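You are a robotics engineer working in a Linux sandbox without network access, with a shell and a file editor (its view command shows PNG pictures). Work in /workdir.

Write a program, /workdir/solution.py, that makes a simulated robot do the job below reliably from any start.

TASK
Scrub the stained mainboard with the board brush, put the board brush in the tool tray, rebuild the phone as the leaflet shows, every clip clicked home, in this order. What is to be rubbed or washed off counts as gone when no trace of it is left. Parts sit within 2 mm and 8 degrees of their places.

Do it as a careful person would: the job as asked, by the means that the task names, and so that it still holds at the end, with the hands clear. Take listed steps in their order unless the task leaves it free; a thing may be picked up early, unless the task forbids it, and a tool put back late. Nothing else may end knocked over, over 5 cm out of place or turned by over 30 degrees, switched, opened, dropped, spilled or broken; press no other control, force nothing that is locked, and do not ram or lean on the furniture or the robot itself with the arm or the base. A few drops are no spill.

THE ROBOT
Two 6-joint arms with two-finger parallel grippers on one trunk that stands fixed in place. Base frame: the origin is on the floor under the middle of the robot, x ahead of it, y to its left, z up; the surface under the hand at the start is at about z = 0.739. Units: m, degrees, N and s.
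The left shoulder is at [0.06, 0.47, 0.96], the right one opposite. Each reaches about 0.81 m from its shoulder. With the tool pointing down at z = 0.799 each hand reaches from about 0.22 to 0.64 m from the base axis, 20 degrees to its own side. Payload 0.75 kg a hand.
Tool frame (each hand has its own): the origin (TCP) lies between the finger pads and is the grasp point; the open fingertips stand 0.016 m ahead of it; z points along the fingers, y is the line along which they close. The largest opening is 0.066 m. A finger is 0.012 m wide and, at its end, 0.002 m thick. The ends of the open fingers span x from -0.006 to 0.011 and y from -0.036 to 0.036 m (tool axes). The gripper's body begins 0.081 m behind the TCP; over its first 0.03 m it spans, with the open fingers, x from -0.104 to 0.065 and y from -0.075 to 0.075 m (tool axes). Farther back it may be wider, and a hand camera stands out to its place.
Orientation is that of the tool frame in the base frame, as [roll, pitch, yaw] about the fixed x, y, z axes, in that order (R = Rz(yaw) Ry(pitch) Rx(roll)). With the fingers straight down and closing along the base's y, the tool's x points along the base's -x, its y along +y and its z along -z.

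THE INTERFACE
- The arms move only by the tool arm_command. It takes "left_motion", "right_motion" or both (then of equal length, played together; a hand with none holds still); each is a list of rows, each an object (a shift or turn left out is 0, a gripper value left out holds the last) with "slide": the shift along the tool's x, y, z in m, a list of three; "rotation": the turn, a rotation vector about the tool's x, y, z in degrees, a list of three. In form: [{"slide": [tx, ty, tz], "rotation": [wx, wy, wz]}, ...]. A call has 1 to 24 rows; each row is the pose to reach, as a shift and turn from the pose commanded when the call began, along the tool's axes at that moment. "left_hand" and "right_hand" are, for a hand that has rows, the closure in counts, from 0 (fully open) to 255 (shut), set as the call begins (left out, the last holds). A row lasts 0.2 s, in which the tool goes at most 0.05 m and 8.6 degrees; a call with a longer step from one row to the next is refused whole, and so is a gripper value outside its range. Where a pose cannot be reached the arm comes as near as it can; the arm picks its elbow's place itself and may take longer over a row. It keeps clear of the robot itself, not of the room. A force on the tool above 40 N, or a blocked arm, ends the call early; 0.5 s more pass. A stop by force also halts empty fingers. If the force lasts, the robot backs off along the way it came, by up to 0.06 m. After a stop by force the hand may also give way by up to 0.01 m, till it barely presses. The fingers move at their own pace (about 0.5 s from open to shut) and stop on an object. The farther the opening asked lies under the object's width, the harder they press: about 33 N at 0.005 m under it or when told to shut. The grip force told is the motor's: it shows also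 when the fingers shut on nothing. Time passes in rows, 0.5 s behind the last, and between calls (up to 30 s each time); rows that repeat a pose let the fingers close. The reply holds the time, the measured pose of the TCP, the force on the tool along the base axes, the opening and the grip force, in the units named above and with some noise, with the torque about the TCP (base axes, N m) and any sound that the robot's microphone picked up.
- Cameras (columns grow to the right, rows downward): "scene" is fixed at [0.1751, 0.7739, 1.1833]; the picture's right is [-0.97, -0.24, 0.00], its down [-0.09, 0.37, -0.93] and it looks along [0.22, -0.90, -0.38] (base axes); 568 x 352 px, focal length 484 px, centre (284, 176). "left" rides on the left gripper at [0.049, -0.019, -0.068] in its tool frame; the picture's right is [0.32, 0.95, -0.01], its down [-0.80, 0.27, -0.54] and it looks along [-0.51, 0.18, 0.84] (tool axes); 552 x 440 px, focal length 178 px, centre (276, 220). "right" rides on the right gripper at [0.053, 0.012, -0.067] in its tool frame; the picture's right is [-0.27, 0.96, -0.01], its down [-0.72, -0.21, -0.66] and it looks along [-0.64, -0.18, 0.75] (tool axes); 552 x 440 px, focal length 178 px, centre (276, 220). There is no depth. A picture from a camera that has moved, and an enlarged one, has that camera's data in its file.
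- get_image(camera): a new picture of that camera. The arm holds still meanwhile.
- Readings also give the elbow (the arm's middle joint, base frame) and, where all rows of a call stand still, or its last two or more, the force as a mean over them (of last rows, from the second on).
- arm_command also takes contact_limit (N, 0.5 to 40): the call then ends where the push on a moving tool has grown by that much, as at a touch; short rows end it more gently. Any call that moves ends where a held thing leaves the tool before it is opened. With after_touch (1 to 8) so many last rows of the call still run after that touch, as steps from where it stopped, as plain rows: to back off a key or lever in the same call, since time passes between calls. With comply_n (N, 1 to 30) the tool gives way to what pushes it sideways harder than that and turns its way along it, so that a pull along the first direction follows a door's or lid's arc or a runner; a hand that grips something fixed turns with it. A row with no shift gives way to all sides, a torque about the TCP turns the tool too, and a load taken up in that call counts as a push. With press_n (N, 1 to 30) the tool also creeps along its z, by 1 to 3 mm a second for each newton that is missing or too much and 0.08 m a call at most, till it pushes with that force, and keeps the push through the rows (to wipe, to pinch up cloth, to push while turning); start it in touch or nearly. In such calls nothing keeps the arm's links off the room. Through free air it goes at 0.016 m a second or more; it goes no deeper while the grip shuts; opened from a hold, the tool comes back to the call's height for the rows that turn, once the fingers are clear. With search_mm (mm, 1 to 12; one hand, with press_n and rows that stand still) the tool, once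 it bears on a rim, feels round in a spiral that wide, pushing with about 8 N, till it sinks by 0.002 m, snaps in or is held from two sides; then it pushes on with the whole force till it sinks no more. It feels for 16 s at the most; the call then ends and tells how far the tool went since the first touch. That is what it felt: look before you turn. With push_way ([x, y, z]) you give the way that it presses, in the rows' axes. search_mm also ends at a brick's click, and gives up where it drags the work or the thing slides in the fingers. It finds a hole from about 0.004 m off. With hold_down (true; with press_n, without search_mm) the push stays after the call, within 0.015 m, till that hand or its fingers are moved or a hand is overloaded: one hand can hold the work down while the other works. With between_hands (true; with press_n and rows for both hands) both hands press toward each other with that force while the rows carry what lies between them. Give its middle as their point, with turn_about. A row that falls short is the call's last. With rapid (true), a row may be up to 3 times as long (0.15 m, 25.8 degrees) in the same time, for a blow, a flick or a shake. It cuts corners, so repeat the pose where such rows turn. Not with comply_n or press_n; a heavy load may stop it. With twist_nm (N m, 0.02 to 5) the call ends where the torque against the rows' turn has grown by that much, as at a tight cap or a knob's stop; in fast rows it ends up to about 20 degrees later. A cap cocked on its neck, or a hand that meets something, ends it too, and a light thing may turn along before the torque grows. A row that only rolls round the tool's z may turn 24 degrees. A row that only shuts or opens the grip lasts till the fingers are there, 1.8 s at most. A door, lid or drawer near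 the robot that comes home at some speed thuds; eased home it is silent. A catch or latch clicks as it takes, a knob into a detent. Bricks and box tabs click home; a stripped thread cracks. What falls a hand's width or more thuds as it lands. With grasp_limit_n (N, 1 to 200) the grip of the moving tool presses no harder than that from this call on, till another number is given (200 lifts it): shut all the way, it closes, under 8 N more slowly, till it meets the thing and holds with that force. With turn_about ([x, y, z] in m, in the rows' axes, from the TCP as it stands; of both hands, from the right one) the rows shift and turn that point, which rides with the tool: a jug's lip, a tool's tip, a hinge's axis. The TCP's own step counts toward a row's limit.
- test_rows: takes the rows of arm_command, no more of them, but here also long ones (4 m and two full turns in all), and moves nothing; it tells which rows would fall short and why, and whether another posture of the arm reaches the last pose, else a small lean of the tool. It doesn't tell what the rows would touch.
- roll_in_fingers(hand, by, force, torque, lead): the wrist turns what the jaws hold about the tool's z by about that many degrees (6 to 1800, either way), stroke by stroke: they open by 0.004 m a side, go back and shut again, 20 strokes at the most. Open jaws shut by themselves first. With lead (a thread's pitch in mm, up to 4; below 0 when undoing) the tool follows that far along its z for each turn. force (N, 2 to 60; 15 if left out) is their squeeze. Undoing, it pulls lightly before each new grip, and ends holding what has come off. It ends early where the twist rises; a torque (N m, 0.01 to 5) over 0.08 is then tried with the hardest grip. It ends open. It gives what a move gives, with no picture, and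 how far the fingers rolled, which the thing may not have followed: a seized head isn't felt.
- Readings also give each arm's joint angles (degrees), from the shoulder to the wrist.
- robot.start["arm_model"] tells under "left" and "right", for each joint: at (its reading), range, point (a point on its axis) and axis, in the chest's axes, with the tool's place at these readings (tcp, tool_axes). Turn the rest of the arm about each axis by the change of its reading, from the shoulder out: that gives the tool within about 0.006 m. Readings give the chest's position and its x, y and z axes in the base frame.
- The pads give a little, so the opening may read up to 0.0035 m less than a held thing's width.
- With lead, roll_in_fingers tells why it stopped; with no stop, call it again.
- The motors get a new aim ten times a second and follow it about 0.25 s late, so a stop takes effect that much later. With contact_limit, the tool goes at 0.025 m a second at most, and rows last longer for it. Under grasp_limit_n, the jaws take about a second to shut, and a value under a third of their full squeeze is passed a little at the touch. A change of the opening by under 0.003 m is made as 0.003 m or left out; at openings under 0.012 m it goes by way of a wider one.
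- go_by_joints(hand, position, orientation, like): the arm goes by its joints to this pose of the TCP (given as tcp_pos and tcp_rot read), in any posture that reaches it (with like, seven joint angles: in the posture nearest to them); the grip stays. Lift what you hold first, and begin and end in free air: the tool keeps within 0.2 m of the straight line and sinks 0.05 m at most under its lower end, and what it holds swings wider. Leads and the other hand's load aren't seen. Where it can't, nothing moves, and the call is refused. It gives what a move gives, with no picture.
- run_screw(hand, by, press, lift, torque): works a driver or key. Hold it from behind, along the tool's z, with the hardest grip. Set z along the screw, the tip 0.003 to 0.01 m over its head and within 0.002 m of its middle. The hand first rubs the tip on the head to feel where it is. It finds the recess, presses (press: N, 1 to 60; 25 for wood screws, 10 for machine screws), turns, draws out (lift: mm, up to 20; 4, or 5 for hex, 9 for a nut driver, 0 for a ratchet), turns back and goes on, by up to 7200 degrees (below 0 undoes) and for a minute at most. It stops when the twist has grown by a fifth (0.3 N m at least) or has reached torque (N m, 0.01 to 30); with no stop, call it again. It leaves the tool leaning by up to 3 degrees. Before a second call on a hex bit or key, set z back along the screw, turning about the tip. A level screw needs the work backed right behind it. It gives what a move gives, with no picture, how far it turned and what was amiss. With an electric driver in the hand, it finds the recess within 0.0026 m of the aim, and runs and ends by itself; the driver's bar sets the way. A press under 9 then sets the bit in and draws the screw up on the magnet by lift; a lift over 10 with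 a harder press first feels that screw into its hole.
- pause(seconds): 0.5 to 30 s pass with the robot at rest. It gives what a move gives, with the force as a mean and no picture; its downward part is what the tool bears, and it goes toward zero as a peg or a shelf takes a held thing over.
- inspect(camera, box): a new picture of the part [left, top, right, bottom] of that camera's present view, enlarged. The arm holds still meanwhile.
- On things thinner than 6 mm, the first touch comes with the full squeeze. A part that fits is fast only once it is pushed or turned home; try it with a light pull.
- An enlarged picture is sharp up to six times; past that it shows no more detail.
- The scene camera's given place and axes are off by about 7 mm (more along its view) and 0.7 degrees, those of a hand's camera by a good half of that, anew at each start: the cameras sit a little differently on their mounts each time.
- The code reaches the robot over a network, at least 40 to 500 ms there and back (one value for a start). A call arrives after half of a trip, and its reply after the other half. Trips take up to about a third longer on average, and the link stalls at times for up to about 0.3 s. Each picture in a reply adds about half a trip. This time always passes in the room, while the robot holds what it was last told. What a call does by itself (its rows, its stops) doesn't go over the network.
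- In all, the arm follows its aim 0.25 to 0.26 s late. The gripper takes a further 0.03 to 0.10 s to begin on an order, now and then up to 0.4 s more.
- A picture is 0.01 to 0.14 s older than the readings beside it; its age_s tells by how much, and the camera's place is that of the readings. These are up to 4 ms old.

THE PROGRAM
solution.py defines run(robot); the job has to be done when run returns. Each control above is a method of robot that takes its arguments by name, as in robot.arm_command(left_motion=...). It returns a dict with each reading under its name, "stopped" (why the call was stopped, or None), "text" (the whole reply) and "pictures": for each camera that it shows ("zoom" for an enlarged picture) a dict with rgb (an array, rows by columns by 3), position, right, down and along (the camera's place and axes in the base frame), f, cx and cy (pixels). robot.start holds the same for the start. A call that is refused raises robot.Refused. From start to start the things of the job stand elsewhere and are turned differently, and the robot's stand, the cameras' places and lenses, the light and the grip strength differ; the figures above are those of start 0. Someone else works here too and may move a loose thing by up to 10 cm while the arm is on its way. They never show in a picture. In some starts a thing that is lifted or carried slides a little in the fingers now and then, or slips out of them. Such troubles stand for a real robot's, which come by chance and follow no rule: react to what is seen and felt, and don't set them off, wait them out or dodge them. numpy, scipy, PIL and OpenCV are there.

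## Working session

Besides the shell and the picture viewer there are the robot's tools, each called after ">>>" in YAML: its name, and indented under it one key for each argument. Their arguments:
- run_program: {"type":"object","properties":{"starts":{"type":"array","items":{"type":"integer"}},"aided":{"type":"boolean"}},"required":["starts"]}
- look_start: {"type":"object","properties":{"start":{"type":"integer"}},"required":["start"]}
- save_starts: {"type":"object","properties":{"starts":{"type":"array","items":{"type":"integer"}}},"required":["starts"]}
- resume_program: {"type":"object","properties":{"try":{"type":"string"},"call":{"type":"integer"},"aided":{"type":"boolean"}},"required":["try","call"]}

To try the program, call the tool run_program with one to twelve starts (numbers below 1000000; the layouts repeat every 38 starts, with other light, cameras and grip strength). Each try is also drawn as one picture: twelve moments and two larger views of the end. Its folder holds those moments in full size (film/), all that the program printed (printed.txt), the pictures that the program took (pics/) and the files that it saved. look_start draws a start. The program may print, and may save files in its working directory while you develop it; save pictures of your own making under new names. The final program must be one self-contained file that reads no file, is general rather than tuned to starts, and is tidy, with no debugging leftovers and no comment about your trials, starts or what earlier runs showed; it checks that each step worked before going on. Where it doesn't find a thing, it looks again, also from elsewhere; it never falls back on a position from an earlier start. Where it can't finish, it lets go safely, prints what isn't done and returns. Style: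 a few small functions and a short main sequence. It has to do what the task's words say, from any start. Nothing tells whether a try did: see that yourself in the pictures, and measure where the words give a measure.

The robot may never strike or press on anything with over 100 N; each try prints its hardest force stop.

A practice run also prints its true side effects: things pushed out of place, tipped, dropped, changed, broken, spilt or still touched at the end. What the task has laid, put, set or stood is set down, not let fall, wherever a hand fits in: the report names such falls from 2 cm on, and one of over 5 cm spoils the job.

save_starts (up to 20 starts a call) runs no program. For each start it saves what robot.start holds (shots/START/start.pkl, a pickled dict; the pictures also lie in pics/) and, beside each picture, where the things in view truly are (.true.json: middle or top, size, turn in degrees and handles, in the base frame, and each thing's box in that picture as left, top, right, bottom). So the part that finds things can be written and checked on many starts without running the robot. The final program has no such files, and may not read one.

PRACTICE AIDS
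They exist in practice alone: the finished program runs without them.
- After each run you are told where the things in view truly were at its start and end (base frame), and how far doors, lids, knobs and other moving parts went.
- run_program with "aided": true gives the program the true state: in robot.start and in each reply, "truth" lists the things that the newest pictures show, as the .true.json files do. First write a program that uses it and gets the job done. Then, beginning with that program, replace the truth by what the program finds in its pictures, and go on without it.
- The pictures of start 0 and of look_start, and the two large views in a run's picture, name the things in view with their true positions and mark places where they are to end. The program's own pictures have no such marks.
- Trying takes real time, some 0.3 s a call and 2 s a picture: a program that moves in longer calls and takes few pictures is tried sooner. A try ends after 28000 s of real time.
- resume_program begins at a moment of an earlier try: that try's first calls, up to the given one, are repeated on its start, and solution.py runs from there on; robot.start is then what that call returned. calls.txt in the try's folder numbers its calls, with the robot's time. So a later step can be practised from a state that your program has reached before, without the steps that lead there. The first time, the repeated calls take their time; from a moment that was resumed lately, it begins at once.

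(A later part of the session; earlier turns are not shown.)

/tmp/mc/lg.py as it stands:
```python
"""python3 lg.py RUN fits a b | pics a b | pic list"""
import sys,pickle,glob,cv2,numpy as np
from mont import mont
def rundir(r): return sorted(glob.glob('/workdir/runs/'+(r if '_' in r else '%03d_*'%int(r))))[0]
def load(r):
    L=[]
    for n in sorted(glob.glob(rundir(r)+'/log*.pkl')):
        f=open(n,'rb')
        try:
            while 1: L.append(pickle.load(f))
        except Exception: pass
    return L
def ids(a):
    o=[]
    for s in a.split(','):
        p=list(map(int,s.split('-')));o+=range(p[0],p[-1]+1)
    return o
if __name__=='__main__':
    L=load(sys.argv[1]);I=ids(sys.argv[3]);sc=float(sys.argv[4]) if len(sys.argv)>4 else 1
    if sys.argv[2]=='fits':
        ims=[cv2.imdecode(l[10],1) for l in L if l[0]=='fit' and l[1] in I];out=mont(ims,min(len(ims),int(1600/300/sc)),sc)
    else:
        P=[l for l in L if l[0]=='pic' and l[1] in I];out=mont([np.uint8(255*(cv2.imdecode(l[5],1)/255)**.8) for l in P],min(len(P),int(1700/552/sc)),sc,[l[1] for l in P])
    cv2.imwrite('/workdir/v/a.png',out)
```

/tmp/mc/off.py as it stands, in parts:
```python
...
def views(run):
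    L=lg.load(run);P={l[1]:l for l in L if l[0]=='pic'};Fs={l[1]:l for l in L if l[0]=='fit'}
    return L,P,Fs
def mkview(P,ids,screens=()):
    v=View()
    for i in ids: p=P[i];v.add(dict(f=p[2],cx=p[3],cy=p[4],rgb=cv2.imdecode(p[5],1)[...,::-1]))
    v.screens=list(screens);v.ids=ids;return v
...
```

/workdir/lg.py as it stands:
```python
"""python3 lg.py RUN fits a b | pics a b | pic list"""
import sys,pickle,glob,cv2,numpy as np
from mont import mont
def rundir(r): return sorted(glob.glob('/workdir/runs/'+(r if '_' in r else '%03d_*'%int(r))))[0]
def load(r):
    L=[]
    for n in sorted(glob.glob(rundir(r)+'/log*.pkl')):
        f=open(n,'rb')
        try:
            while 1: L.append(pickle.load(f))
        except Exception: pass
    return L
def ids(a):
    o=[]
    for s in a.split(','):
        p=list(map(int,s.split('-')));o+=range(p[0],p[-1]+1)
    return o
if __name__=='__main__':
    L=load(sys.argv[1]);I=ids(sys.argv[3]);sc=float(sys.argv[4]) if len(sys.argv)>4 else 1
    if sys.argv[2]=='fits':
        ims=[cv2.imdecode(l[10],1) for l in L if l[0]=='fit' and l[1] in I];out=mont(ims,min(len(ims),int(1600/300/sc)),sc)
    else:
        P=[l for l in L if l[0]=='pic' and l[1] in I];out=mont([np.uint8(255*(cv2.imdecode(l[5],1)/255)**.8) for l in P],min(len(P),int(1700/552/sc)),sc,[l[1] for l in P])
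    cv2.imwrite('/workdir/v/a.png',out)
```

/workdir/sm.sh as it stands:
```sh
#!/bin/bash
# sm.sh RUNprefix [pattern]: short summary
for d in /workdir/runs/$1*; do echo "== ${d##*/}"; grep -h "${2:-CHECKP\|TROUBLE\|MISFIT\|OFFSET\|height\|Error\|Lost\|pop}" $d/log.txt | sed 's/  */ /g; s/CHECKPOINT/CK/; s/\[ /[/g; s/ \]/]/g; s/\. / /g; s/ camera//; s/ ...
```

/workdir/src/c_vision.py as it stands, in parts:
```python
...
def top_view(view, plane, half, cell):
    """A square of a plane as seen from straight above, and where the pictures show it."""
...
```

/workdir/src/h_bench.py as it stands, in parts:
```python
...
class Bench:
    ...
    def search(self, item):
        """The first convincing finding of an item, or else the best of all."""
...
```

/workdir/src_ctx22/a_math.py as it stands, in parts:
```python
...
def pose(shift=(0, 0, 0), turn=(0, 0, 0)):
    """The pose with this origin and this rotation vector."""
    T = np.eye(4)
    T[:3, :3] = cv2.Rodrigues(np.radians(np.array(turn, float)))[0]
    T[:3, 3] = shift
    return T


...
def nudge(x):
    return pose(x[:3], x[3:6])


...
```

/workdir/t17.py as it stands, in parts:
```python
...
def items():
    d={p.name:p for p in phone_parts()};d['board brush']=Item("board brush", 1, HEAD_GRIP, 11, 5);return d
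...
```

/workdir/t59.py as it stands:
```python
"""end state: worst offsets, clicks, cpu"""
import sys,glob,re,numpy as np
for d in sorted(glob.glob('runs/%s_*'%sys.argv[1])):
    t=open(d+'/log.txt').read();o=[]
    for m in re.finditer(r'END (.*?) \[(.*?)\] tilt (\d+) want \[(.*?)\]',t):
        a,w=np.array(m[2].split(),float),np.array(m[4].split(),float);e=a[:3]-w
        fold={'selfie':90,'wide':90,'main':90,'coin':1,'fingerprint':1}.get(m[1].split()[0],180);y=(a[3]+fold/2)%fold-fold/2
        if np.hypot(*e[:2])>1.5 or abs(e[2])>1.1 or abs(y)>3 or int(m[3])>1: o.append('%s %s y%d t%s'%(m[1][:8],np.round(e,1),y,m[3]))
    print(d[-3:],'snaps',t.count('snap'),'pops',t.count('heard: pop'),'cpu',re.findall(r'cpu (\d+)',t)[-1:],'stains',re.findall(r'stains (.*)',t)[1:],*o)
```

>>> run_program:
  starts: [533,536,539,542,545,548,551,554,557,560,563,566]
  aided: false

```text
start 533: the program ran to its end; ended at 3270 s after 2399 calls; force stops 0; side effects: none; picture: runs/053_start533/film.png
truly, at the start (base frame, m): board brush middle [0.291, 0.055, 0.745], turned -92.0 degrees; stained mainboard middle [0.447, 0.25, 0.752], turned -88.0 degrees; tool tray top [0.309, -0.192, 0.742], turned -97.0 degrees; charging board middle [0.486, 0.175, 0.752], turned -64.0 degrees; flat battery middle [0.477, -0.283, 0.752], turned 112.0 degrees; main camera middle [0.36, 0.1, 0.741], turned -173.0 degrees; loudspeaker middle [0.428, 0.178, 0.753], turned -105.0 degrees; link ribbon middle [0.407, -0.31, 0.75], turned 112.0 degrees; board shield middle [0.474, -0.405, 0.75], turned 104.0 degrees; fingerprint sensor middle [0.428, 0.12, 0.751], turned -88.0 degrees; back cover middle [0.57, -0.306, 0.753], turned 100.0 degrees; camera bezel middle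 [0.528, -0.376, 0.751], turned 130.0 degrees; small parts tray middle [0.494, 0.202, 0.745], turned -88.0 degrees; tool tray middle [0.309, -0.192, 0.748], turned -97.0 degrees; phone frame middle [0.497, -0.049, 0.762], turned -80.0 degrees; phone jig middle [0.497, -0.049, 0.751], turned -80.0 degrees
truly, at the end (base frame, m): board brush middle [0.308, -0.195, 0.748], turned -93.0 degrees; stained mainboard middle [0.493, -0.02, 0.762], turned -80.0 degrees; tool tray top [0.309, -0.192, 0.742], turned -97.0 degrees; earpiece middle [0.479, 0.015, 0.762], turned -80.0 degrees; coin motor middle [0.463, 0.013, 0.762], turned 133.0 degrees; charging board middle [0.494, -0.113, 0.762], turned -80.0 degrees; flat battery middle [0.505, -0.062, 0.763], turned -80.0 degrees; main camera middle [0.509, 0.017, 0.764], turned -80.0 degrees; wide camera middle [0.512, 0.002, 0.764], turned -80.0 degrees; loudspeaker middle [0.527, -0.108, 0.763], turned -80.0 degrees; link ribbon middle [0.475, -0.079, 0.764], turned 100.0 degrees; board shield middle [0.491, -0.007, 0.765], turned -79.0 degrees; fingerprint sensor middle [0.492, -0.014, 0.766], turned -34.0 degrees; back cover middle [0.498, -0.049, 0.766], turned -80.0 degrees; camera bezel middle [0.51, 0.01, 0.769], turned -81.0 degrees; large parts tray middle [0.504, -0.33, 0.745], turned -68.0 degrees

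start 536: the program ran to its end; ended at 4421 s after 3299 calls; force stops 0; side effects: none; picture: runs/053_start536/film.png
truly, at the start (base frame, m): board brush middle [0.41, 0.143, 0.744], turned -89.0 degrees; stained mainboard middle [0.505, 0.328, 0.751], turned -89.0 degrees; tool tray top [0.396, -0.142, 0.741], turned -92.0 degrees; charging board middle [0.545, 0.253, 0.751], turned -106.0 degrees; flat battery middle [0.583, -0.198, 0.752], turned 105.0 degrees; main camera middle [0.574, 0.364, 0.744], turned -22.0 degrees; wide camera middle [0.46, 0.262, 0.744], turned 0.0 degrees; loudspeaker middle [0.481, 0.254, 0.752], turned 71.0 degrees; link ribbon middle [0.502, -0.198, 0.75], turned 93.0 degrees; board shield middle [0.538, -0.304, 0.75], turned -115.0 degrees; fingerprint sensor middle [0.485, 0.198, 0.75], turned -89.0 degrees; back cover middle [0.668, -0.247, 0.753], turned -92.0 degrees; camera bezel middle [0.605, -0.305, 0.751], turned 97.0 degrees; tool tray middle [0.396, -0.142, 0.747], turned -92.0 degrees; phone frame middle [0.549, 0.008, 0.761], turned -111.0 degrees; phone jig middle [0.549, 0.008, 0.75], turned -111.0 degrees
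truly, at the end (base frame, m): board brush middle [0.402, -0.143, 0.749], turned -92.0 degrees; tool tray top [0.396, -0.142, 0.741], turned -92.0 degrees; main camera middle [0.593, 0.059, 0.763], turned 68.0 degrees; wide camera middle [0.587, 0.045, 0.763], turned 161.0 degrees; board shield middle [0.565, 0.047, 0.764], turned -106.0 degrees; fingerprint sensor middle [0.563, 0.041, 0.765], turned -36.0 degrees; back cover middle [0.549, 0.008, 0.765], turned -111.0 degrees; camera bezel middle [0.59, 0.052, 0.768], turned 69.0 degrees; small parts tray middle [0.553, 0.279, 0.744], turned -89.0 degrees; tool tray middle [0.396, -0.142, 0.747], turned -92.0 degrees; grey barrel plug middle [0.618, -0.452, 0.742], turned 93.0 degrees; red banana plug middle [0.615, -0.472, 0.742], turned 93.0 degrees; large parts tray middle [0.593, -0.248, 0.745], turned -86.0 degrees; yellow banana plug middle [0.616, -0.492, 0.742], turned 93.0 degrees; black banana plug middle [0.617, -0.512, 0.742], turned 93.0 degrees; screen cloth middle [0.631, 0.518, 0.755], its own corners [[0.732, 0.529, 0.742], [0.692, 0.549, 0.738], [0.541, 0.582, 0.738], [0.644, 0.413, 0.748]], 24% lying open

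start 539: the program ran to its end; ended at 3764 s after 2397 calls; force stops 0; side effects: none; picture: runs/053_start539/film.png
truly, at the start (base frame, m): board brush middle [0.303, 0.071, 0.754], turned -95.0 degrees; stained mainboard middle [0.486, 0.209, 0.761], turned -96.0 degrees; tool tray top [0.279, -0.234, 0.75], turned -103.0 degrees; earpiece middle [0.587, 0.068, 0.761], turned -96.0 degrees; charging board middle [0.517, 0.129, 0.762], turned -83.0 degrees; flat battery middle [0.432, -0.315, 0.762], turned 90.0 degrees; main camera middle [0.602, -0.024, 0.75], turned 107.0 degrees; wide camera middle [0.391, 0.341, 0.75], turned 104.0 degrees; loudspeaker middle [0.455, 0.14, 0.762], turned -120.0 degrees; link ribbon middle [0.358, -0.316, 0.76], turned -91.0 degrees; board shield middle [0.385, -0.425, 0.76], turned -87.0 degrees; fingerprint sensor middle [0.45, 0.083, 0.761], turned -96.0 degrees; back cover middle [0.506, -0.369, 0.763], turned 73.0 degrees; camera bezel middle [0.443, -0.425, 0.761], turned 93.0 degrees; phone frame middle [0.473, -0.094, 0.771], turned -88.0 degrees; phone jig middle [0.473, -0.094, 0.76], turned -88.0 degrees
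truly, at the end (base frame, m): board brush middle [0.281, -0.236, 0.758], turned -103.0 degrees; stained mainboard middle [0.472, -0.064, 0.771], turned -87.0 degrees; tool tray top [0.279, -0.234, 0.75], turned -103.0 degrees; earpiece middle [0.462, -0.026, 0.772], turned -88.0 degrees; coin motor middle [0.447, -0.027, 0.772], turned -123.0 degrees; charging board middle [0.461, -0.156, 0.772], turned -88.0 degrees; flat battery middle [0.478, -0.107, 0.772], turned -88.0 degrees; main camera middle [0.493, -0.029, 0.773], turned 92.0 degrees; wide camera middle [0.493, -0.045, 0.773], turned -88.0 degrees; selfie camera middle [0.477, -0.026, 0.772], turned -178.0 degrees; loudspeaker middle [0.494, -0.155, 0.772], turned -87.0 degrees; link ribbon middle [0.446, -0.121, 0.774], turned -88.0 degrees; board shield middle [0.472, -0.051, 0.774], turned -88.0 degrees; fingerprint sensor middle [0.472, -0.058, 0.776], turned -135.0 degrees; back cover middle [0.473, -0.094, 0.776], turned -88.0 degrees; camera bezel middle [0.493, -0.037, 0.778], turned -88.0 degrees

start 542: the program ran to its end; ended at 3573 s after 2301 calls; force stops 0; side effects: none; picture: runs/053_start542/film.png
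truly, at the start (base frame, m): board brush middle [0.33, 0.11, 0.746], turned -90.0 degrees; stained mainboard middle [0.479, 0.257, 0.753], turned -89.0 degrees; tool tray top [0.326, -0.182, 0.743], turned -95.0 degrees; charging board middle [0.52, 0.189, 0.754], turned 84.0 degrees; flat battery middle [0.505, -0.251, 0.755], turned 82.0 degrees; main camera middle [0.427, 0.386, 0.742], turned -87.0 degrees; wide camera middle [0.374, 0.054, 0.742], turned -19.0 degrees; loudspeaker middle [0.454, 0.178, 0.754], turned -72.0 degrees; link ribbon middle [0.432, -0.252, 0.754], turned -90.0 degrees; board shield middle [0.458, -0.36, 0.753], turned -69.0 degrees; back cover middle [0.577, -0.307, 0.757], turned -102.0 degrees; camera bezel middle [0.52, -0.351, 0.754], turned -100.0 degrees; small parts tray middle [0.524, 0.208, 0.746], turned -89.0 degrees; tool tray middle [0.326, -0.182, 0.749], turned -95.0 degrees; phone frame middle [0.495, -0.048, 0.763], turned -80.0 degrees; phone jig middle [0.495, -0.048, 0.752], turned -80.0 degrees
truly, at the end (base frame, m): board brush middle [0.331, -0.183, 0.751], turned -95.0 degrees; stained mainboard middle [0.491, -0.019, 0.763], turned -80.0 degrees; tool tray top [0.326, -0.182, 0.743], turned -95.0 degrees; earpiece middle [0.477, 0.017, 0.763], turned -80.0 degrees; coin motor middle [0.461, 0.014, 0.763], turned 45.0 degrees; charging board middle [0.492, -0.113, 0.764], turned -81.0 degrees; flat battery middle [0.502, -0.06, 0.764], turned -80.0 degrees; main camera middle [0.507, 0.018, 0.765], turned 10.0 degrees; wide camera middle [0.509, 0.003, 0.765], turned -82.0 degrees; loudspeaker middle [0.524, -0.107, 0.764], turned -80.0 degrees; link ribbon middle [0.472, -0.078, 0.766], turned -80.0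 degrees; board shield middle [0.489, -0.006, 0.766], turned -80.0 degrees; fingerprint sensor middle [0.49, -0.013, 0.768], turned -70.0 degrees; back cover middle [0.496, -0.048, 0.768], turned -80.0 degrees; camera bezel middle [0.508, 0.011, 0.77], turned 102.0 degrees; large parts tray middle [0.511, -0.306, 0.748], turned -90.0 degrees

start 545: the program ran to its end; ended at 4206 s after 3099 calls; force stops 0; side effects: none; picture: runs/053_start545/film.png
truly, at the start (base frame, m): board brush middle [0.337, 0.076, 0.75], turned -79.0 degrees; stained mainboard middle [0.466, 0.216, 0.757], turned -95.0 degrees; tool tray top [0.298, -0.232, 0.746], turned -91.0 degrees; coin motor middle [0.509, 0.08, 0.757], turned 87.0 degrees; charging board middle [0.498, 0.138, 0.757], turned 97.0 degrees; flat battery middle [0.467, -0.3, 0.759], turned 80.0 degrees; main camera middle [0.34, 0.279, 0.746], turned 35.0 degrees; wide camera middle [0.547, 0.053, 0.749], turned 48.0 degrees; selfie camera middle [0.575, 0.13, 0.758], turned -95.0 degrees; loudspeaker middle [0.438, 0.142, 0.758], turned -124.0 degrees; link ribbon middle [0.387, -0.309, 0.757], turned 94.0 degrees; board shield middle [0.421, -0.421, 0.757], turned 95.0 degrees; fingerprint sensor middle [0.431, 0.092, 0.756], turned 77.0 degrees; back cover middle [0.551, -0.351, 0.761], turned 80.0 degrees; camera bezel middle [0.485, -0.413, 0.757], turned -119.0 degrees; phone frame middle [0.466, -0.087, 0.767], turned -151.0 degrees
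truly, at the end (base frame, m): board brush middle [0.301, -0.237, 0.754], turned -91.0 degrees; stained mainboard middle [0.493, -0.073, 0.767], turned -151.0 degrees; tool tray top [0.298, -0.232, 0.746], turned -91.0 degrees; charging board middle [0.405, -0.105, 0.767], turned -151.0 degrees; flat battery middle [0.458, -0.098, 0.768], turned -151.0 degrees; main camera middle [0.533, -0.075, 0.769], turned -61.0 degrees; loudspeaker middle [0.421, -0.134, 0.768], turned -151.0 degrees; board shield middle [0.504, -0.066, 0.77], turned -151.0 degrees; fingerprint sensor middle [0.498, -0.069, 0.771], turned 59.0 degrees; back cover middle [0.467, -0.087, 0.771], turned -151.0 degrees; camera bezel middle [0.527, -0.079, 0.774], turned -149.0 degrees; large parts tray middle [0.475, -0.358, 0.751], turned -86.0 degrees; tool tray middle [0.298, -0.232, 0.752], turned -91.0 degrees; grey barrel plug middle [0.474, -0.567, 0.747], turned 85.0 degrees; screen cloth middle [0.621, 0.392, 0.764], its own corners [[0.724, 0.39, 0.749], [0.687, 0.413, 0.744], [0.542, 0.467, 0.743], [0.625, 0.287, 0.749]], 24% lying open; small parts tray middle [0.508, 0.162, 0.75], turned -95.0 degrees

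start 548: the program ran to its end; ended at 5271 s after 3542 calls; force stops 0; side effects: none; picture: runs/053_start548/film.png
truly, at the start (base frame, m): board brush middle [0.386, 0.091, 0.75], turned -90.0 degrees; stained mainboard middle [0.505, 0.31, 0.757], turned -87.0 degrees; tool tray top [0.391, -0.138, 0.746], turned -87.0 degrees; charging board middle [0.547, 0.234, 0.757], turned 83.0 degrees; flat battery middle [0.562, -0.203, 0.758], turned 90.0 degrees; main camera middle [0.587, 0.331, 0.749], turned 168.0 degrees; wide camera middle [0.437, 0.062, 0.745], turned 53.0 degrees; loudspeaker middle [0.488, 0.236, 0.757], turned -73.0 degrees; link ribbon middle [0.48, -0.209, 0.756], turned 91.0 degrees; board shield middle [0.511, -0.313, 0.756], turned 67.0 degrees; back cover middle [0.637, -0.262, 0.759], turned 82.0 degrees; camera bezel middle [0.572, -0.313, 0.756], turned 77.0 degrees; tool tray middle [0.391, -0.138, 0.752], turned -87.0 degrees; small parts tray middle [0.552, 0.262, 0.749], turned -87.0 degrees; phone frame middle [0.544, 0.004, 0.766], turned -101.0 degrees; phone jig middle [0.544, 0.004, 0.755], turned -101.0 degrees
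truly, at the end (base frame, m): board brush middle [0.395, -0.141, 0.752], turned -82.0 degrees; tool tray top [0.391, -0.138, 0.746], turned -87.0 degrees; main camera middle [0.577, 0.061, 0.768], turned 79.0 degrees; wide camera middle [0.574, 0.046, 0.768], turned 168.0 degrees; board shield middle [0.552, 0.045, 0.769], turned -96.0 degrees; fingerprint sensor middle [0.551, 0.038, 0.771], turned 65.0 degrees; back cover middle [0.544, 0.003, 0.771], turned -101.0 degrees; camera bezel middle [0.576, 0.054, 0.773], turned 80.0 degrees; small parts tray middle [0.552, 0.262, 0.749], turned -87.0 degrees; large parts tray middle [0.563, -0.262, 0.751], turned -89.0 degrees; tool tray middle [0.391, -0.138, 0.752], turned -87.0 degrees; grey barrel plug middle [0.604, -0.429, 0.747], turned 84.0 degrees; red banana plug middle [0.588, -0.489, 0.747], turned 91.0 degrees; yellow banana plug middle [0.588, -0.509, 0.747], turned 91.0 degrees; black banana plug middle [0.588, -0.529, 0.747], turned 91.0 degrees; blue banana plug middle [0.589, -0.549, 0.747], turned 91.0 degrees

start 551: the program ran to its end; ended at 3594 s after 2721 calls; force stops 0; side effects: none; picture: runs/053_start551/film.png
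truly, at the start (base frame, m): board brush middle [0.34, 0.102, 0.747], turned -76.0 degrees; stained mainboard middle [0.414, 0.317, 0.754], turned -78.0 degrees; tool tray top [0.381, -0.151, 0.743], turned -83.0 degrees; earpiece middle [0.553, 0.214, 0.754], turned -78.0 degrees; coin motor middle [0.492, 0.2, 0.754], turned 86.0 degrees; charging board middle [0.464, 0.254, 0.754], turned 94.0 degrees; flat battery middle [0.569, -0.194, 0.754], turned -108.0 degrees; main camera middle [0.593, 0.077, 0.742], turned -62.0 degrees; wide camera middle [0.519, 0.149, 0.742], turned 179.0 degrees; loudspeaker middle [0.409, 0.241, 0.754], turned 111.0 degrees; link ribbon middle [0.483, -0.206, 0.753], turned 99.0 degrees; board shield middle [0.535, -0.313, 0.753], turned 108.0 degrees; fingerprint sensor middle [0.419, 0.184, 0.753], turned 85.0 degrees; back cover middle [0.656, -0.234, 0.756], turned -93.0 degrees; camera bezel middle [0.592, -0.306, 0.753], turned -92.0 degrees; small parts tray middle [0.468, 0.278, 0.747], turned -78.0 degrees
truly, at the end (base frame, m): board brush middle [0.389, -0.152, 0.751], turned -83.0 degrees; stained mainboard middle [0.491, 0.039, 0.764], turned -41.0 degrees; tool tray top [0.381, -0.151, 0.743], turned -83.0 degrees; earpiece middle [0.458, 0.057, 0.764], turned -41.0 degrees; coin motor middle [0.447, 0.045, 0.764], turned 164.0 degrees; charging board middle [0.552, -0.033, 0.764], turned -42.0 degrees; flat battery middle [0.526, 0.013, 0.764], turned -41.0 degrees; main camera middle [0.48, 0.078, 0.765], turned -42.0 degrees; wide camera middle [0.492, 0.067, 0.765], turned 139.0 degrees; selfie camera middle [0.467, 0.068, 0.764], turned -41.0 degrees; loudspeaker middle [0.572, -0.008, 0.764], turned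 -43.0 degrees; link ribbon middle [0.514, -0.019, 0.766], turned 139.0 degrees; board shield middle [0.482, 0.047, 0.766], turned -40.0 degrees; fingerprint sensor middle [0.486, 0.043, 0.768], turned 102.0 degrees; back cover middle [0.513, 0.019, 0.768], turned -41.0 degrees; camera bezel middle [0.486, 0.073, 0.77], turned -41.0 degrees

start 554: the program ran to its end; ended at 3384 s after 2362 calls; force stops 0; side effects: none; picture: runs/053_start554/film.png
truly, at the start (base frame, m): board brush middle [0.361, 0.02, 0.742], turned -105.0 degrees; stained mainboard middle [0.488, 0.198, 0.749], turned -96.0 degrees; tool tray top [0.299, -0.272, 0.738], turned -100.0 degrees; charging board middle [0.516, 0.122, 0.749], turned 73.0 degrees; flat battery middle [0.465, -0.336, 0.75], turned 70.0 degrees; loudspeaker middle [0.457, 0.131, 0.749], turned -84.0 degrees; link ribbon middle [0.388, -0.318, 0.749], turned -106.0 degrees; board shield middle [0.391, -0.425, 0.748], turned 86.0 degrees; fingerprint sensor middle [0.449, 0.073, 0.748], turned -75.0 degrees; back cover middle [0.515, -0.413, 0.752], turned -116.0 degrees; camera bezel middle [0.446, -0.44, 0.749], turned -111.0 degrees; phone frame middle [0.47, -0.11, 0.759], turned -64.0 degrees; tool tray middle [0.299, -0.272, 0.744], turned -100.0 degrees; phone jig middle [0.47, -0.11, 0.747], turned -64.0 degrees; small parts tray middle [0.528, 0.144, 0.742], turned -96.0 degrees; large parts tray middle [0.451, -0.39, 0.743], turned -106.0 degrees
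truly, at the end (base frame, m): board brush middle [0.301, -0.273, 0.746], turned -100.0 degrees; stained mainboard middle [0.458, -0.084, 0.759], turned -64.0 degrees; tool tray top [0.299, -0.272, 0.738], turned -100.0 degrees; earpiece middle [0.434, -0.053, 0.759], turned -65.0 degrees; coin motor middle [0.42, -0.06, 0.759], turned 60.0 degrees; charging board middle [0.484, -0.173, 0.759], turned -64.0 degrees; main camera middle [0.463, -0.044, 0.761], turned 26.0 degrees; wide camera middle [0.469, -0.058, 0.76], turned -65.0 degrees; loudspeaker middle [0.514, -0.159, 0.76], turned -65.0 degrees; board shield middle [0.452, -0.072, 0.761], turned -65.0 degrees; fingerprint sensor middle [0.455, -0.078, 0.763], turned -77.0 degrees; back cover middle [0.47, -0.11, 0.764], turned -63.0 degrees; camera bezel middle [0.465, -0.05, 0.766], turned -62.0 degrees; large parts tray middle [0.451, -0.39, 0.743], turned -106.0 degrees; tool tray middle [0.299, -0.272, 0.744], turned -100.0 degrees; grey barrel plug middle [0.51, -0.559, 0.739], turned 18.0 degrees

start 557: the program ran to its end; ended at 4258 s after 3293 calls; force stops 0; side effects: none; picture: runs/053_start557/film.png
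truly, at the start (base frame, m): board brush middle [0.343, 0.107, 0.751], turned -71.0 degrees; stained mainboard middle [0.423, 0.325, 0.758], turned -83.0 degrees; tool tray top [0.363, -0.157, 0.747], turned -82.0 degrees; charging board middle [0.473, 0.258, 0.758], turned 115.0 degrees; flat battery middle [0.56, -0.192, 0.759], turned 101.0 degrees; main camera middle [0.399, 0.105, 0.747], turned -153.0 degrees; wide camera middle [0.392, 0.428, 0.746], turned -60.0 degrees; loudspeaker middle [0.412, 0.245, 0.759], turned 79.0 degrees; link ribbon middle [0.482, -0.205, 0.757], turned 100.0 degrees; board shield middle [0.533, -0.303, 0.757], turned -73.0 degrees; fingerprint sensor middle [0.414, 0.193, 0.757], turned 94.0 degrees; back cover middle [0.642, -0.234, 0.76], turned 93.0 degrees; camera bezel middle [0.589, -0.297, 0.757], turned -85.0 degrees; phone frame middle [0.507, 0.025, 0.768], turned -99.0 degrees; tool tray middle [0.363, -0.157, 0.753], turned -82.0 degrees; phone jig middle [0.507, 0.025, 0.757], turned -99.0 degrees
truly, at the end (base frame, m): board brush middle [0.365, -0.158, 0.755], turned -82.0 degrees; tool tray top [0.363, -0.157, 0.747], turned -82.0 degrees; main camera middle [0.539, 0.084, 0.77], turned -100.0 degrees; wide camera middle [0.536, 0.068, 0.77], turned 79.0 degrees; board shield middle [0.514, 0.067, 0.771], turned -101.0 degrees; fingerprint sensor middle [0.513, 0.06, 0.772], turned 110.0 degrees; back cover middle [0.507, 0.025, 0.772], turned -99.0 degrees; camera bezel middle [0.537, 0.077, 0.775], turned -98.0 degrees; small parts tray middle [0.475, 0.281, 0.751], turned -83.0 degrees; screen cloth middle [0.528, 0.529, 0.765], its own corners [[0.628, 0.553, 0.75], [0.587, 0.566, 0.745], [0.434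, 0.583, 0.744], [0.558, 0.429, 0.75]], 24% lying open; tool tray middle [0.363, -0.157, 0.753], turned -82.0 degrees; large parts tray middle [0.562, -0.245, 0.752], turned -82.0 degrees; grey barrel plug middle [0.617, -0.437, 0.748], turned 99.0 degrees; red banana plug middle [0.616, -0.457, 0.748], turned 99.0 degrees; yellow banana plug middle [0.619, -0.477, 0.748], turned 99.0 degrees; black banana plug middle [0.622, -0.497, 0.748], turned 99.0 degrees

start 560: the program ran to its end; ended at 4205 s after 2859 calls; force stops 0; side effects: none; picture: runs/053_start560/film.png
truly, at the start (base frame, m): board brush middle [0.338, 0.07, 0.75], turned -124.0 degrees; stained mainboard middle [0.472, 0.272, 0.757], turned -90.0 degrees; tool tray top [0.328, -0.197, 0.747], turned -86.0 degrees; coin motor middle [0.527, 0.142, 0.757], turned 79.0 degrees; charging board middle [0.515, 0.2, 0.758], turned 76.0 degrees; flat battery middle [0.525, -0.239, 0.757], turned 90.0 degrees; wide camera middle [0.346, 0.244, 0.746], turned 122.0 degrees; loudspeaker middle [0.447, 0.195, 0.758], turned -117.0 degrees; link ribbon middle [0.444, -0.247, 0.756], turned 93.0 degrees; board shield middle [0.481, -0.362, 0.756], turned -66.0 degrees; fingerprint sensor middle [0.45, 0.143, 0.757], turned -90.0 degrees; back cover middle [0.606, -0.297, 0.759], turned 85.0 degrees; camera bezel middle [0.545, -0.352, 0.756], turned 87.0 degrees; tool tray middle [0.328, -0.197, 0.753], turned -86.0 degrees; phone frame middle [0.508, -0.037, 0.767], turned -108.0 degrees; phone jig middle [0.508, -0.037, 0.756], turned -108.0 degrees
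truly, at the end (base frame, m): board brush middle [0.336, -0.201, 0.755], turned -86.0 degrees; tool tray top [0.328, -0.197, 0.747], turned -86.0 degrees; main camera middle [0.548, 0.017, 0.769], turned 163.0 degrees; wide camera middle [0.543, 0.002, 0.769], turned -17.0 degrees; fingerprint sensor middle [0.519, -0.003, 0.772], turned -139.0 degrees; back cover middle [0.507, -0.037, 0.772], turned -108.0 degrees; camera bezel middle [0.546, 0.01, 0.774], turned -108.0 degrees; tool tray middle [0.328, -0.197, 0.753], turned -86.0 degrees; large parts tray middle [0.533, -0.3, 0.751], turned -86.0 degrees; grey barrel plug middle [0.548, -0.509, 0.747], turned 90.0 degrees; small parts tray middle [0.518, 0.224, 0.75], turned -90.0 degrees; red banana plug middle [0.545, -0.529, 0.747], turned 90.0 degrees; yellow banana plug middle [0.544, -0.549, 0.747], turned 90.0 degrees; screen cloth middle [0.61, 0.459, 0.764], its own corners [[0.713, 0.466, 0.749], [0.674, 0.486, 0.744], [0.525, 0.527, 0.743], [0.623, 0.355, 0.75]], 24% lying open; black banana plug middle [0.544, -0.569, 0.747], turned 90.0 degrees; blue banana plug middle [0.544, -0.589, 0.747], turned 90.0 degrees

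start 563: the program ran to its end; ended at 3329 s after 2488 calls; force stops 0; side effects: none; picture: runs/053_start563/film.png
truly, at the start (base frame, m): board brush middle [0.337, 0.165, 0.747], turned -85.0 degrees; stained mainboard middle [0.485, 0.361, 0.754], turned -85.0 degrees; tool tray top [0.396, -0.081, 0.743], turned -102.0 degrees; charging board middle [0.535, 0.293, 0.754], turned 110.0 degrees; flat battery middle [0.593, -0.147, 0.755], turned -107.0 degrees; main camera middle [0.369, 0.051, 0.743], turned 152.0 degrees; loudspeaker middle [0.469, 0.282, 0.755], turned -59.0 degrees; link ribbon middle [0.51, -0.146, 0.753], turned 87.0 degrees; board shield middle [0.535, -0.259, 0.753], turned -109.0 degrees; fingerprint sensor middle [0.48, 0.23, 0.753], turned -87.0 degrees; back cover middle [0.678, -0.213, 0.756], turned 91.0 degrees; camera bezel middle [0.607, -0.266, 0.753], turned 90.0 degrees; tool tray middle [0.396, -0.081, 0.75], turned -102.0 degrees; small parts tray middle [0.535, 0.317, 0.747], turned -84.0 degrees; screen cloth middle [0.592, 0.56, 0.761], its own corners [[0.694, 0.579, 0.746], [0.653, 0.594, 0.741], [0.5, 0.619, 0.74], [0.617, 0.459, 0.746]], 24% lying open; phone frame middle [0.551, 0.054, 0.764], turned -97.0 degrees
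truly, at the end (base frame, m): board brush middle [0.396, -0.079, 0.751], turned 83.0 degrees; tool tray top [0.396, -0.081, 0.743], turned -102.0 degrees; main camera middle [0.581, 0.113, 0.766], turned 174.0 degrees; wide camera middle [0.579, 0.098, 0.766], turned -7.0 degrees; board shield middle [0.557, 0.095, 0.767], turned -97.0 degrees; fingerprint sensor middle [0.556, 0.089, 0.768], turned -154.0 degrees; back cover middle [0.552, 0.053, 0.768], turned -97.0 degrees; camera bezel middle [0.581, 0.106, 0.771], turned 82.0 degrees; small parts tray middle [0.536, 0.316, 0.747], turned -84.0 degrees; screen cloth middle [0.592, 0.56, 0.761], its own corners [[0.694, 0.579, 0.746], [0.653, 0.594, 0.741], [0.5, 0.619, 0.74], [0.617, 0.459, 0.746]], 24% lying open; grey barrel plug middle [0.636, -0.409, 0.744], turned 96.0 degrees; red banana plug middle [0.634, -0.429, 0.744], turned 96.0 degrees; yellow banana plug middle [0.636, -0.449, 0.744], turned 96.0 degrees; tool tray middle [0.396, -0.081, 0.75], turned -102.0 degrees; black banana plug middle [0.639, -0.469, 0.744], turned 96.0 degrees; large parts tray middle [0.597, -0.209, 0.748], turned -93.0 degrees

start 566: the program ran to its end; ended at 2878 s after 2339 calls; force stops 0; side effects: none; picture: runs/053_start566/film.png
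truly, at the start (base frame, m): board brush middle [0.323, 0.041, 0.748], turned -101.0 degrees; stained mainboard middle [0.495, 0.187, 0.755], turned -97.0 degrees; tool tray top [0.258, -0.234, 0.744], turned -104.0 degrees; earpiece middle [0.593, 0.043, 0.755], turned -67.0 degrees; charging board middle [0.525, 0.105, 0.755], turned -123.0 degrees; flat battery middle [0.419, -0.315, 0.756], turned 68.0 degrees; wide camera middle [0.497, 0.244, 0.747], turned 11.0 degrees; loudspeaker middle [0.462, 0.116, 0.756], turned -102.0 degrees; link ribbon middle [0.344, -0.293, 0.755], turned -106.0 degrees; board shield middle [0.342, -0.402, 0.755], turned 53.0 degrees; back cover middle [0.476, -0.384, 0.758], turned 72.0 degrees; camera bezel middle [0.405, -0.414, 0.755], turned 76.0 degrees; phone frame middle [0.449, -0.111, 0.765], turned -103.0 degrees; tool tray middle [0.258, -0.234, 0.75], turned -104.0 degrees; small parts tray middle [0.534, 0.133, 0.748], turned -97.0 degrees; phone jig middle [0.449, -0.111, 0.754], turned -103.0 degrees
truly, at the end (base frame, m): board brush middle [0.261, -0.239, 0.752], turned -104.0 degrees; stained mainboard middle [0.456, -0.082, 0.765], turned -103.0 degrees; tool tray top [0.258, -0.234, 0.744], turned -104.0 degrees; earpiece middle [0.457, -0.044, 0.765], turned -103.0 degrees; coin motor middle [0.441, -0.04, 0.765], turned 18.0 degrees; charging board middle [0.422, -0.169, 0.765], turned -102.0 degrees; main camera middle [0.485, -0.054, 0.767], turned 76.0 degrees; wide camera middle [0.482, -0.069, 0.767], turned -103.0 degrees; board shield middle [0.459, -0.07, 0.768], turned -102.0 degrees; fingerprint sensor middle [0.458, -0.076, 0.769], turned -106.0 degrees; back cover middle [0.45, -0.111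, 0.769], turned -103.0 degrees; camera bezel middle [0.484, -0.061, 0.772], turned 75.0 degrees; large parts tray middle [0.408, -0.365, 0.749], turned -105.0 degrees; tool tray middle [0.258, -0.234, 0.75], turned -104.0 degrees; grey barrel plug middle [0.419, -0.583, 0.745], turned 79.0 degrees; red banana plug middle [0.412, -0.602, 0.745], turned 79.0 degrees
```

```bash
cd /workdir; cp -r src src_053; W=110 ./sm.sh 053 "TROUBLE\|FAILED\|TIME"; timeout 100 python3 t59.py 053; for s in runs/053_*; do grep -h "CHECKPOINT end" $s/log.txt; done; ls runs/053_start533 | grep -v "^ck\|^room\|^change"; ls runs/053_start533/film
```

```text
== 053_start533
== 053_start536
[385 567s] TROUBLE stopped in row 10 (left hand): the held thing left the tool; the commanded pose is now the 
[521 746s] TROUBLE stopped in row 1 (left hand): the held thing left the tool; the commanded pose is now the m
[2256 3063s] TROUBLE stopped in row 1 (left hand): the held thing left the tool; the commanded pose is now the
== 053_start539
== 053_start542
[2016 3163s] TROUBLE stopped in row 6 (right hand): the held thing left the tool; the commanded pose is now th
== 053_start545
[1020 1482s] TROUBLE the fingers missed the wide
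[2263 3097s] TROUBLE the phone frame is not where it was
[2532 3460s] TROUBLE stopped in row 1 (right hand): the held thing left the tool; the commanded pose is now th
[2841 3889s] TROUBLE the back cover does not go home
== 053_start548
[339 556s] TROUBLE the board brush is not where it was
[1590 2482s] TROUBLE stopped in row 5 (left hand): the held thing left the tool; the commanded pose is now the
[1737 2703s] TROUBLE the fingers do not get round the flat battery
[1796 2780s] TROUBLE the fingers do not get round the flat battery
[2630 3961s] TROUBLE the back cover is not where it was
[2698 4049s] TROUBLE the back cover is not where it was
[2845 4255s] TROUBLE stopped in row 6 (left hand): the held thing left the tool; the commanded pose is now the
[3157 4740s] TROUBLE the back cover does not go home
[3205 4796s] TROUBLE the fingers missed the back cover
== 053_start551
== 053_start554
[205 259s] TROUBLE the board brush is not where it was
== 053_start557
[1262 1781s] TROUBLE stopped in row 17 (left hand): the held thing left the tool; the commanded pose is now th
[2070 2798s] TROUBLE the board shield is not where it was
[2422 3250s] TROUBLE the fingers do not get round the back cover
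[2492 3331s] TROUBLE the fingers missed the back cover
[2561 3409s] TROUBLE the back cover is not where it was
[2618 3472s] TROUBLE the back cover is not where it was
[2714 3572s] TROUBLE the fingers do not get round the back cover
== 053_start560
[2299 3412s] TROUBLE the back cover is not where it was
[2410 3554s] TROUBLE the back cover is not where it was
[2664 3898s] TROUBLE stopped in row 4 (right hand): the held thing left the tool; the commanded pose is now th
[2710 3967s] TROUBLE the bezel is not at its seat
== 053_start563
[227 257s] TROUBLE stopped in row 5 (left hand): the held thing left the tool; the commanded pose is now the m
[288 334s] TROUBLE the board brush has rolled over
[350 412s] TROUBLE the board brush has rolled over
== 053_start566
533 snaps 9 pops 0 cpu ['331'] stains ['[0, 0]']
536 snaps 9 pops 0 cpu ['531'] stains ['[0, 0]']
539 snaps 10 pops 1 cpu ['280'] stains ['[0, 0]']
542 snaps 9 pops 0 cpu ['365'] stains ['[0, 0]']
545 snaps 9 pops 0 cpu ['501'] stains ['[0, 0]']
548 snaps 9 pops 0 cpu ['544'] stains ['[0, 0]']
551 snaps 9 pops 0 cpu ['543'] stains ['[0, 0]']
554 snaps 9 pops 0 cpu ['280'] stains ['[0, 0]']
557 snaps 9 pops 0 cpu ['430'] stains ['[0, 0]']
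560 snaps 9 pops 0 cpu ['540'] stains ['[0, 0]']
563 snaps 9 pops 0 cpu ['359'] stains ['[0, 0]']
566 snaps 9 pops 0 cpu ['284'] stains ['[0, 0]']
[2399 3266s] CHECKPOINT end
[3299 4418s] CHECKPOINT end
[2397 3759s] CHECKPOINT end
[2301 3570s] CHECKPOINT end
[3099 4202s] CHECKPOINT end
[3542 5267s] CHECKPOINT end
[2721 3591s] CHECKPOINT end
[2362 3380s] CHECKPOINT end
[3293 4255s] CHECKPOINT end
[2859 4202s] CHECKPOINT end
[2488 3326s] CHECKPOINT end
[2339 2875s] CHECKPOINT end
calls.txt
film
film.png
log.txt
log00000.pkl
log00343.pkl
log00654.pkl
pics
printed.txt
solution.py
00_0s.png
01_80s.png
02_165s.png
03_275s.png
04_534s.png
05_832s.png
06_1143s.png
07_1568s.png
08_2138s.png
09_2495s.png
10_2913s.png
11_3270s.png
```

```bash
cd /workdir && ls runs/053_start533/pics | head -5; ls runs/053_start533/pics | wc -l; cat t104.py; cat > t114.py <<'E'
import glob,re,sys
for f in sorted(glob.glob('runs/%s_*/log.txt'%sys.argv[1])):
    last={}
    for l in open(f):
        m=re.search(r'MISFIT (\d+) (.*) q (\S+) c \S+ \[(.*?)\]',l)
        if m: last[m[2]]=list(map(float,m[4].split()))
    print(f[14:17],' | '.join('%s %.1f %.0f'%(n.split()[-1][:5],(v[0]**2+v[1]**2)**.5,v[5]*(n!='coin motor')) for n,v in last.items() if n in('coin motor','earpiece','stained mainboard','charging board','flat battery')),'| shield',last['board shield'][5],'ribbon',last['link ribbon'][5])
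E
python3 t114.py 053
```

```text
000_left.json
000_left.png
000_right.json
000_right.png
000_scene.json
1590
# t104.py RUN x y half id,id..: top views about a point of the phone in the phone fits with those numbers
from off import *
L,P,F=views(sys.argv[1]);x,y,half=map(float,sys.argv[2:5]);out=[]
for k in map(int,sys.argv[5].split(',')):
    f=F[k];v=mkview(P,f[3]);T=f[5]@nudge(f[7])
    im,_=top_view(v,T@pose([x,y,6]),half,half/150)
    im=np.uint8(255*((im[...,::-1]-12).clip(0,255)/255)**.7).copy();cv2.putText(im,str(k),(2,12),0,.45,(0,255,255));out.append(im)
out+=[0*out[0]]*(-len(out)%4)
cv2.imwrite('v/a.png',np.vstack([np.hstack(out[i:i+4]) for i in range(0,len(out),4)]))
533 motor 0.9 0 | earpi 0.2 1 | mainb 0.4 0 | board 0.1 0 | batte 1.1 -0 | shield 1.1 ribbon -0.1
536 motor 0.8 -0 | earpi 0.4 -0 | mainb 0.1 0 | board 0.1 0 | batte 0.6 -0 | shield 5.0 ribbon -0.2
539 motor 0.4 0 | earpi 0.2 -1 | mainb 0.2 -0 | board 0.2 -0 | batte 0.4 -0 | shield -0.2 ribbon -0.3
542 motor 0.2 0 | earpi 0.2 -0 | mainb 0.2 1 | board 0.3 -0 | batte 1.2 0 | shield 0.8 ribbon 0.1
545 motor 0.7 0 | earpi 0.1 0 | mainb 0.3 0 | board 0.6 1 | batte 0.6 0 | shield 0.0 ribbon -0.2
548 motor 0.4 0 | earpi 0.5 0 | mainb 0.2 0 | board 0.4 1 | batte 0.5 -0 | shield 5.2 ribbon 0.2
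551 motor 0.5 0 | earpi 0.2 -0 | mainb 0.2 1 | board 0.5 -0 | batte 0.9 -0 | shield 1.2 ribbon -0.8
554 motor 0.5 -0 | earpi 0.1 0 | mainb 0.4 0 | board 1.0 -0 | batte 0.4 0 | shield -0.2 ribbon 0.0
557 motor 0.7 0 | earpi 0.2 1 | mainb 0.1 0 | board 0.1 0 | batte 0.4 -0 | shield -1.2 ribbon -0.3
560 motor 0.5 0 | earpi 0.2 -0 | mainb 0.3 0 | board 0.2 -0 | batte 0.9 0 | shield 0.0 ribbon -0.4
563 motor 0.5 0 | earpi 0.2 -0 | mainb 0.1 0 | board 0.6 0 | batte 1.0 0 | shield 0.4 ribbon 0.2
566 motor 0.1 0 | earpi 0.6 0 | mainb 0.2 0 | board 0.4 -0 | batte 0.1 -0 | shield 1.3 ribbon -0.1
```

```bash
cd /workdir && cat > t115.py <<'E'
# t115.py RUN: the phone from above just before the cover goes on
from off import *
out=[]
for d in sorted(glob.glob('runs/%s_*'%sys.argv[1])):
    L,P,F=views(d[5:])
    k=max(k for k,f in F.items() if f[2]=='earpiece' and f[-1] is 'misfit' or f[2]=='earpiece' and isinstance(f[-1],str))
    best=None
    for j in range(k-7,k):
        f=F[j]
        if f[2]!='phone frame': continue
        v=mkview(P,f[3],f[4]);T=f[5]@nudge(f[7])
        im,sh=top_view(v,T@pose([0,0,6]),82,.35);im,sh=im[115:-115],sh[115:-115]
        if best is None or sh.mean()>best[0]: best=sh.mean(),im
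    im=np.uint8(255*((best[1][...,::-1]-12).clip(0,255)/255)**.7)[::-1].copy();cv2.putText(im,d[-3:],(2,12),0,.45,(0,255,255));out.append(im)
cv2.imwrite('v/a.png',np.vstack([np.hstack(out[i:i+3]) for i in range(0,len(out),3)]))
E
timeout 120 python3 t115.py 053 2>&1 | grep -v Warn
```

```text
  k=max(k for k,f in F.items() if f[2]=='earpiece' and f[-1] is 'misfit' or f[2]=='earpiece' and isinstance(f[-1],str))
```

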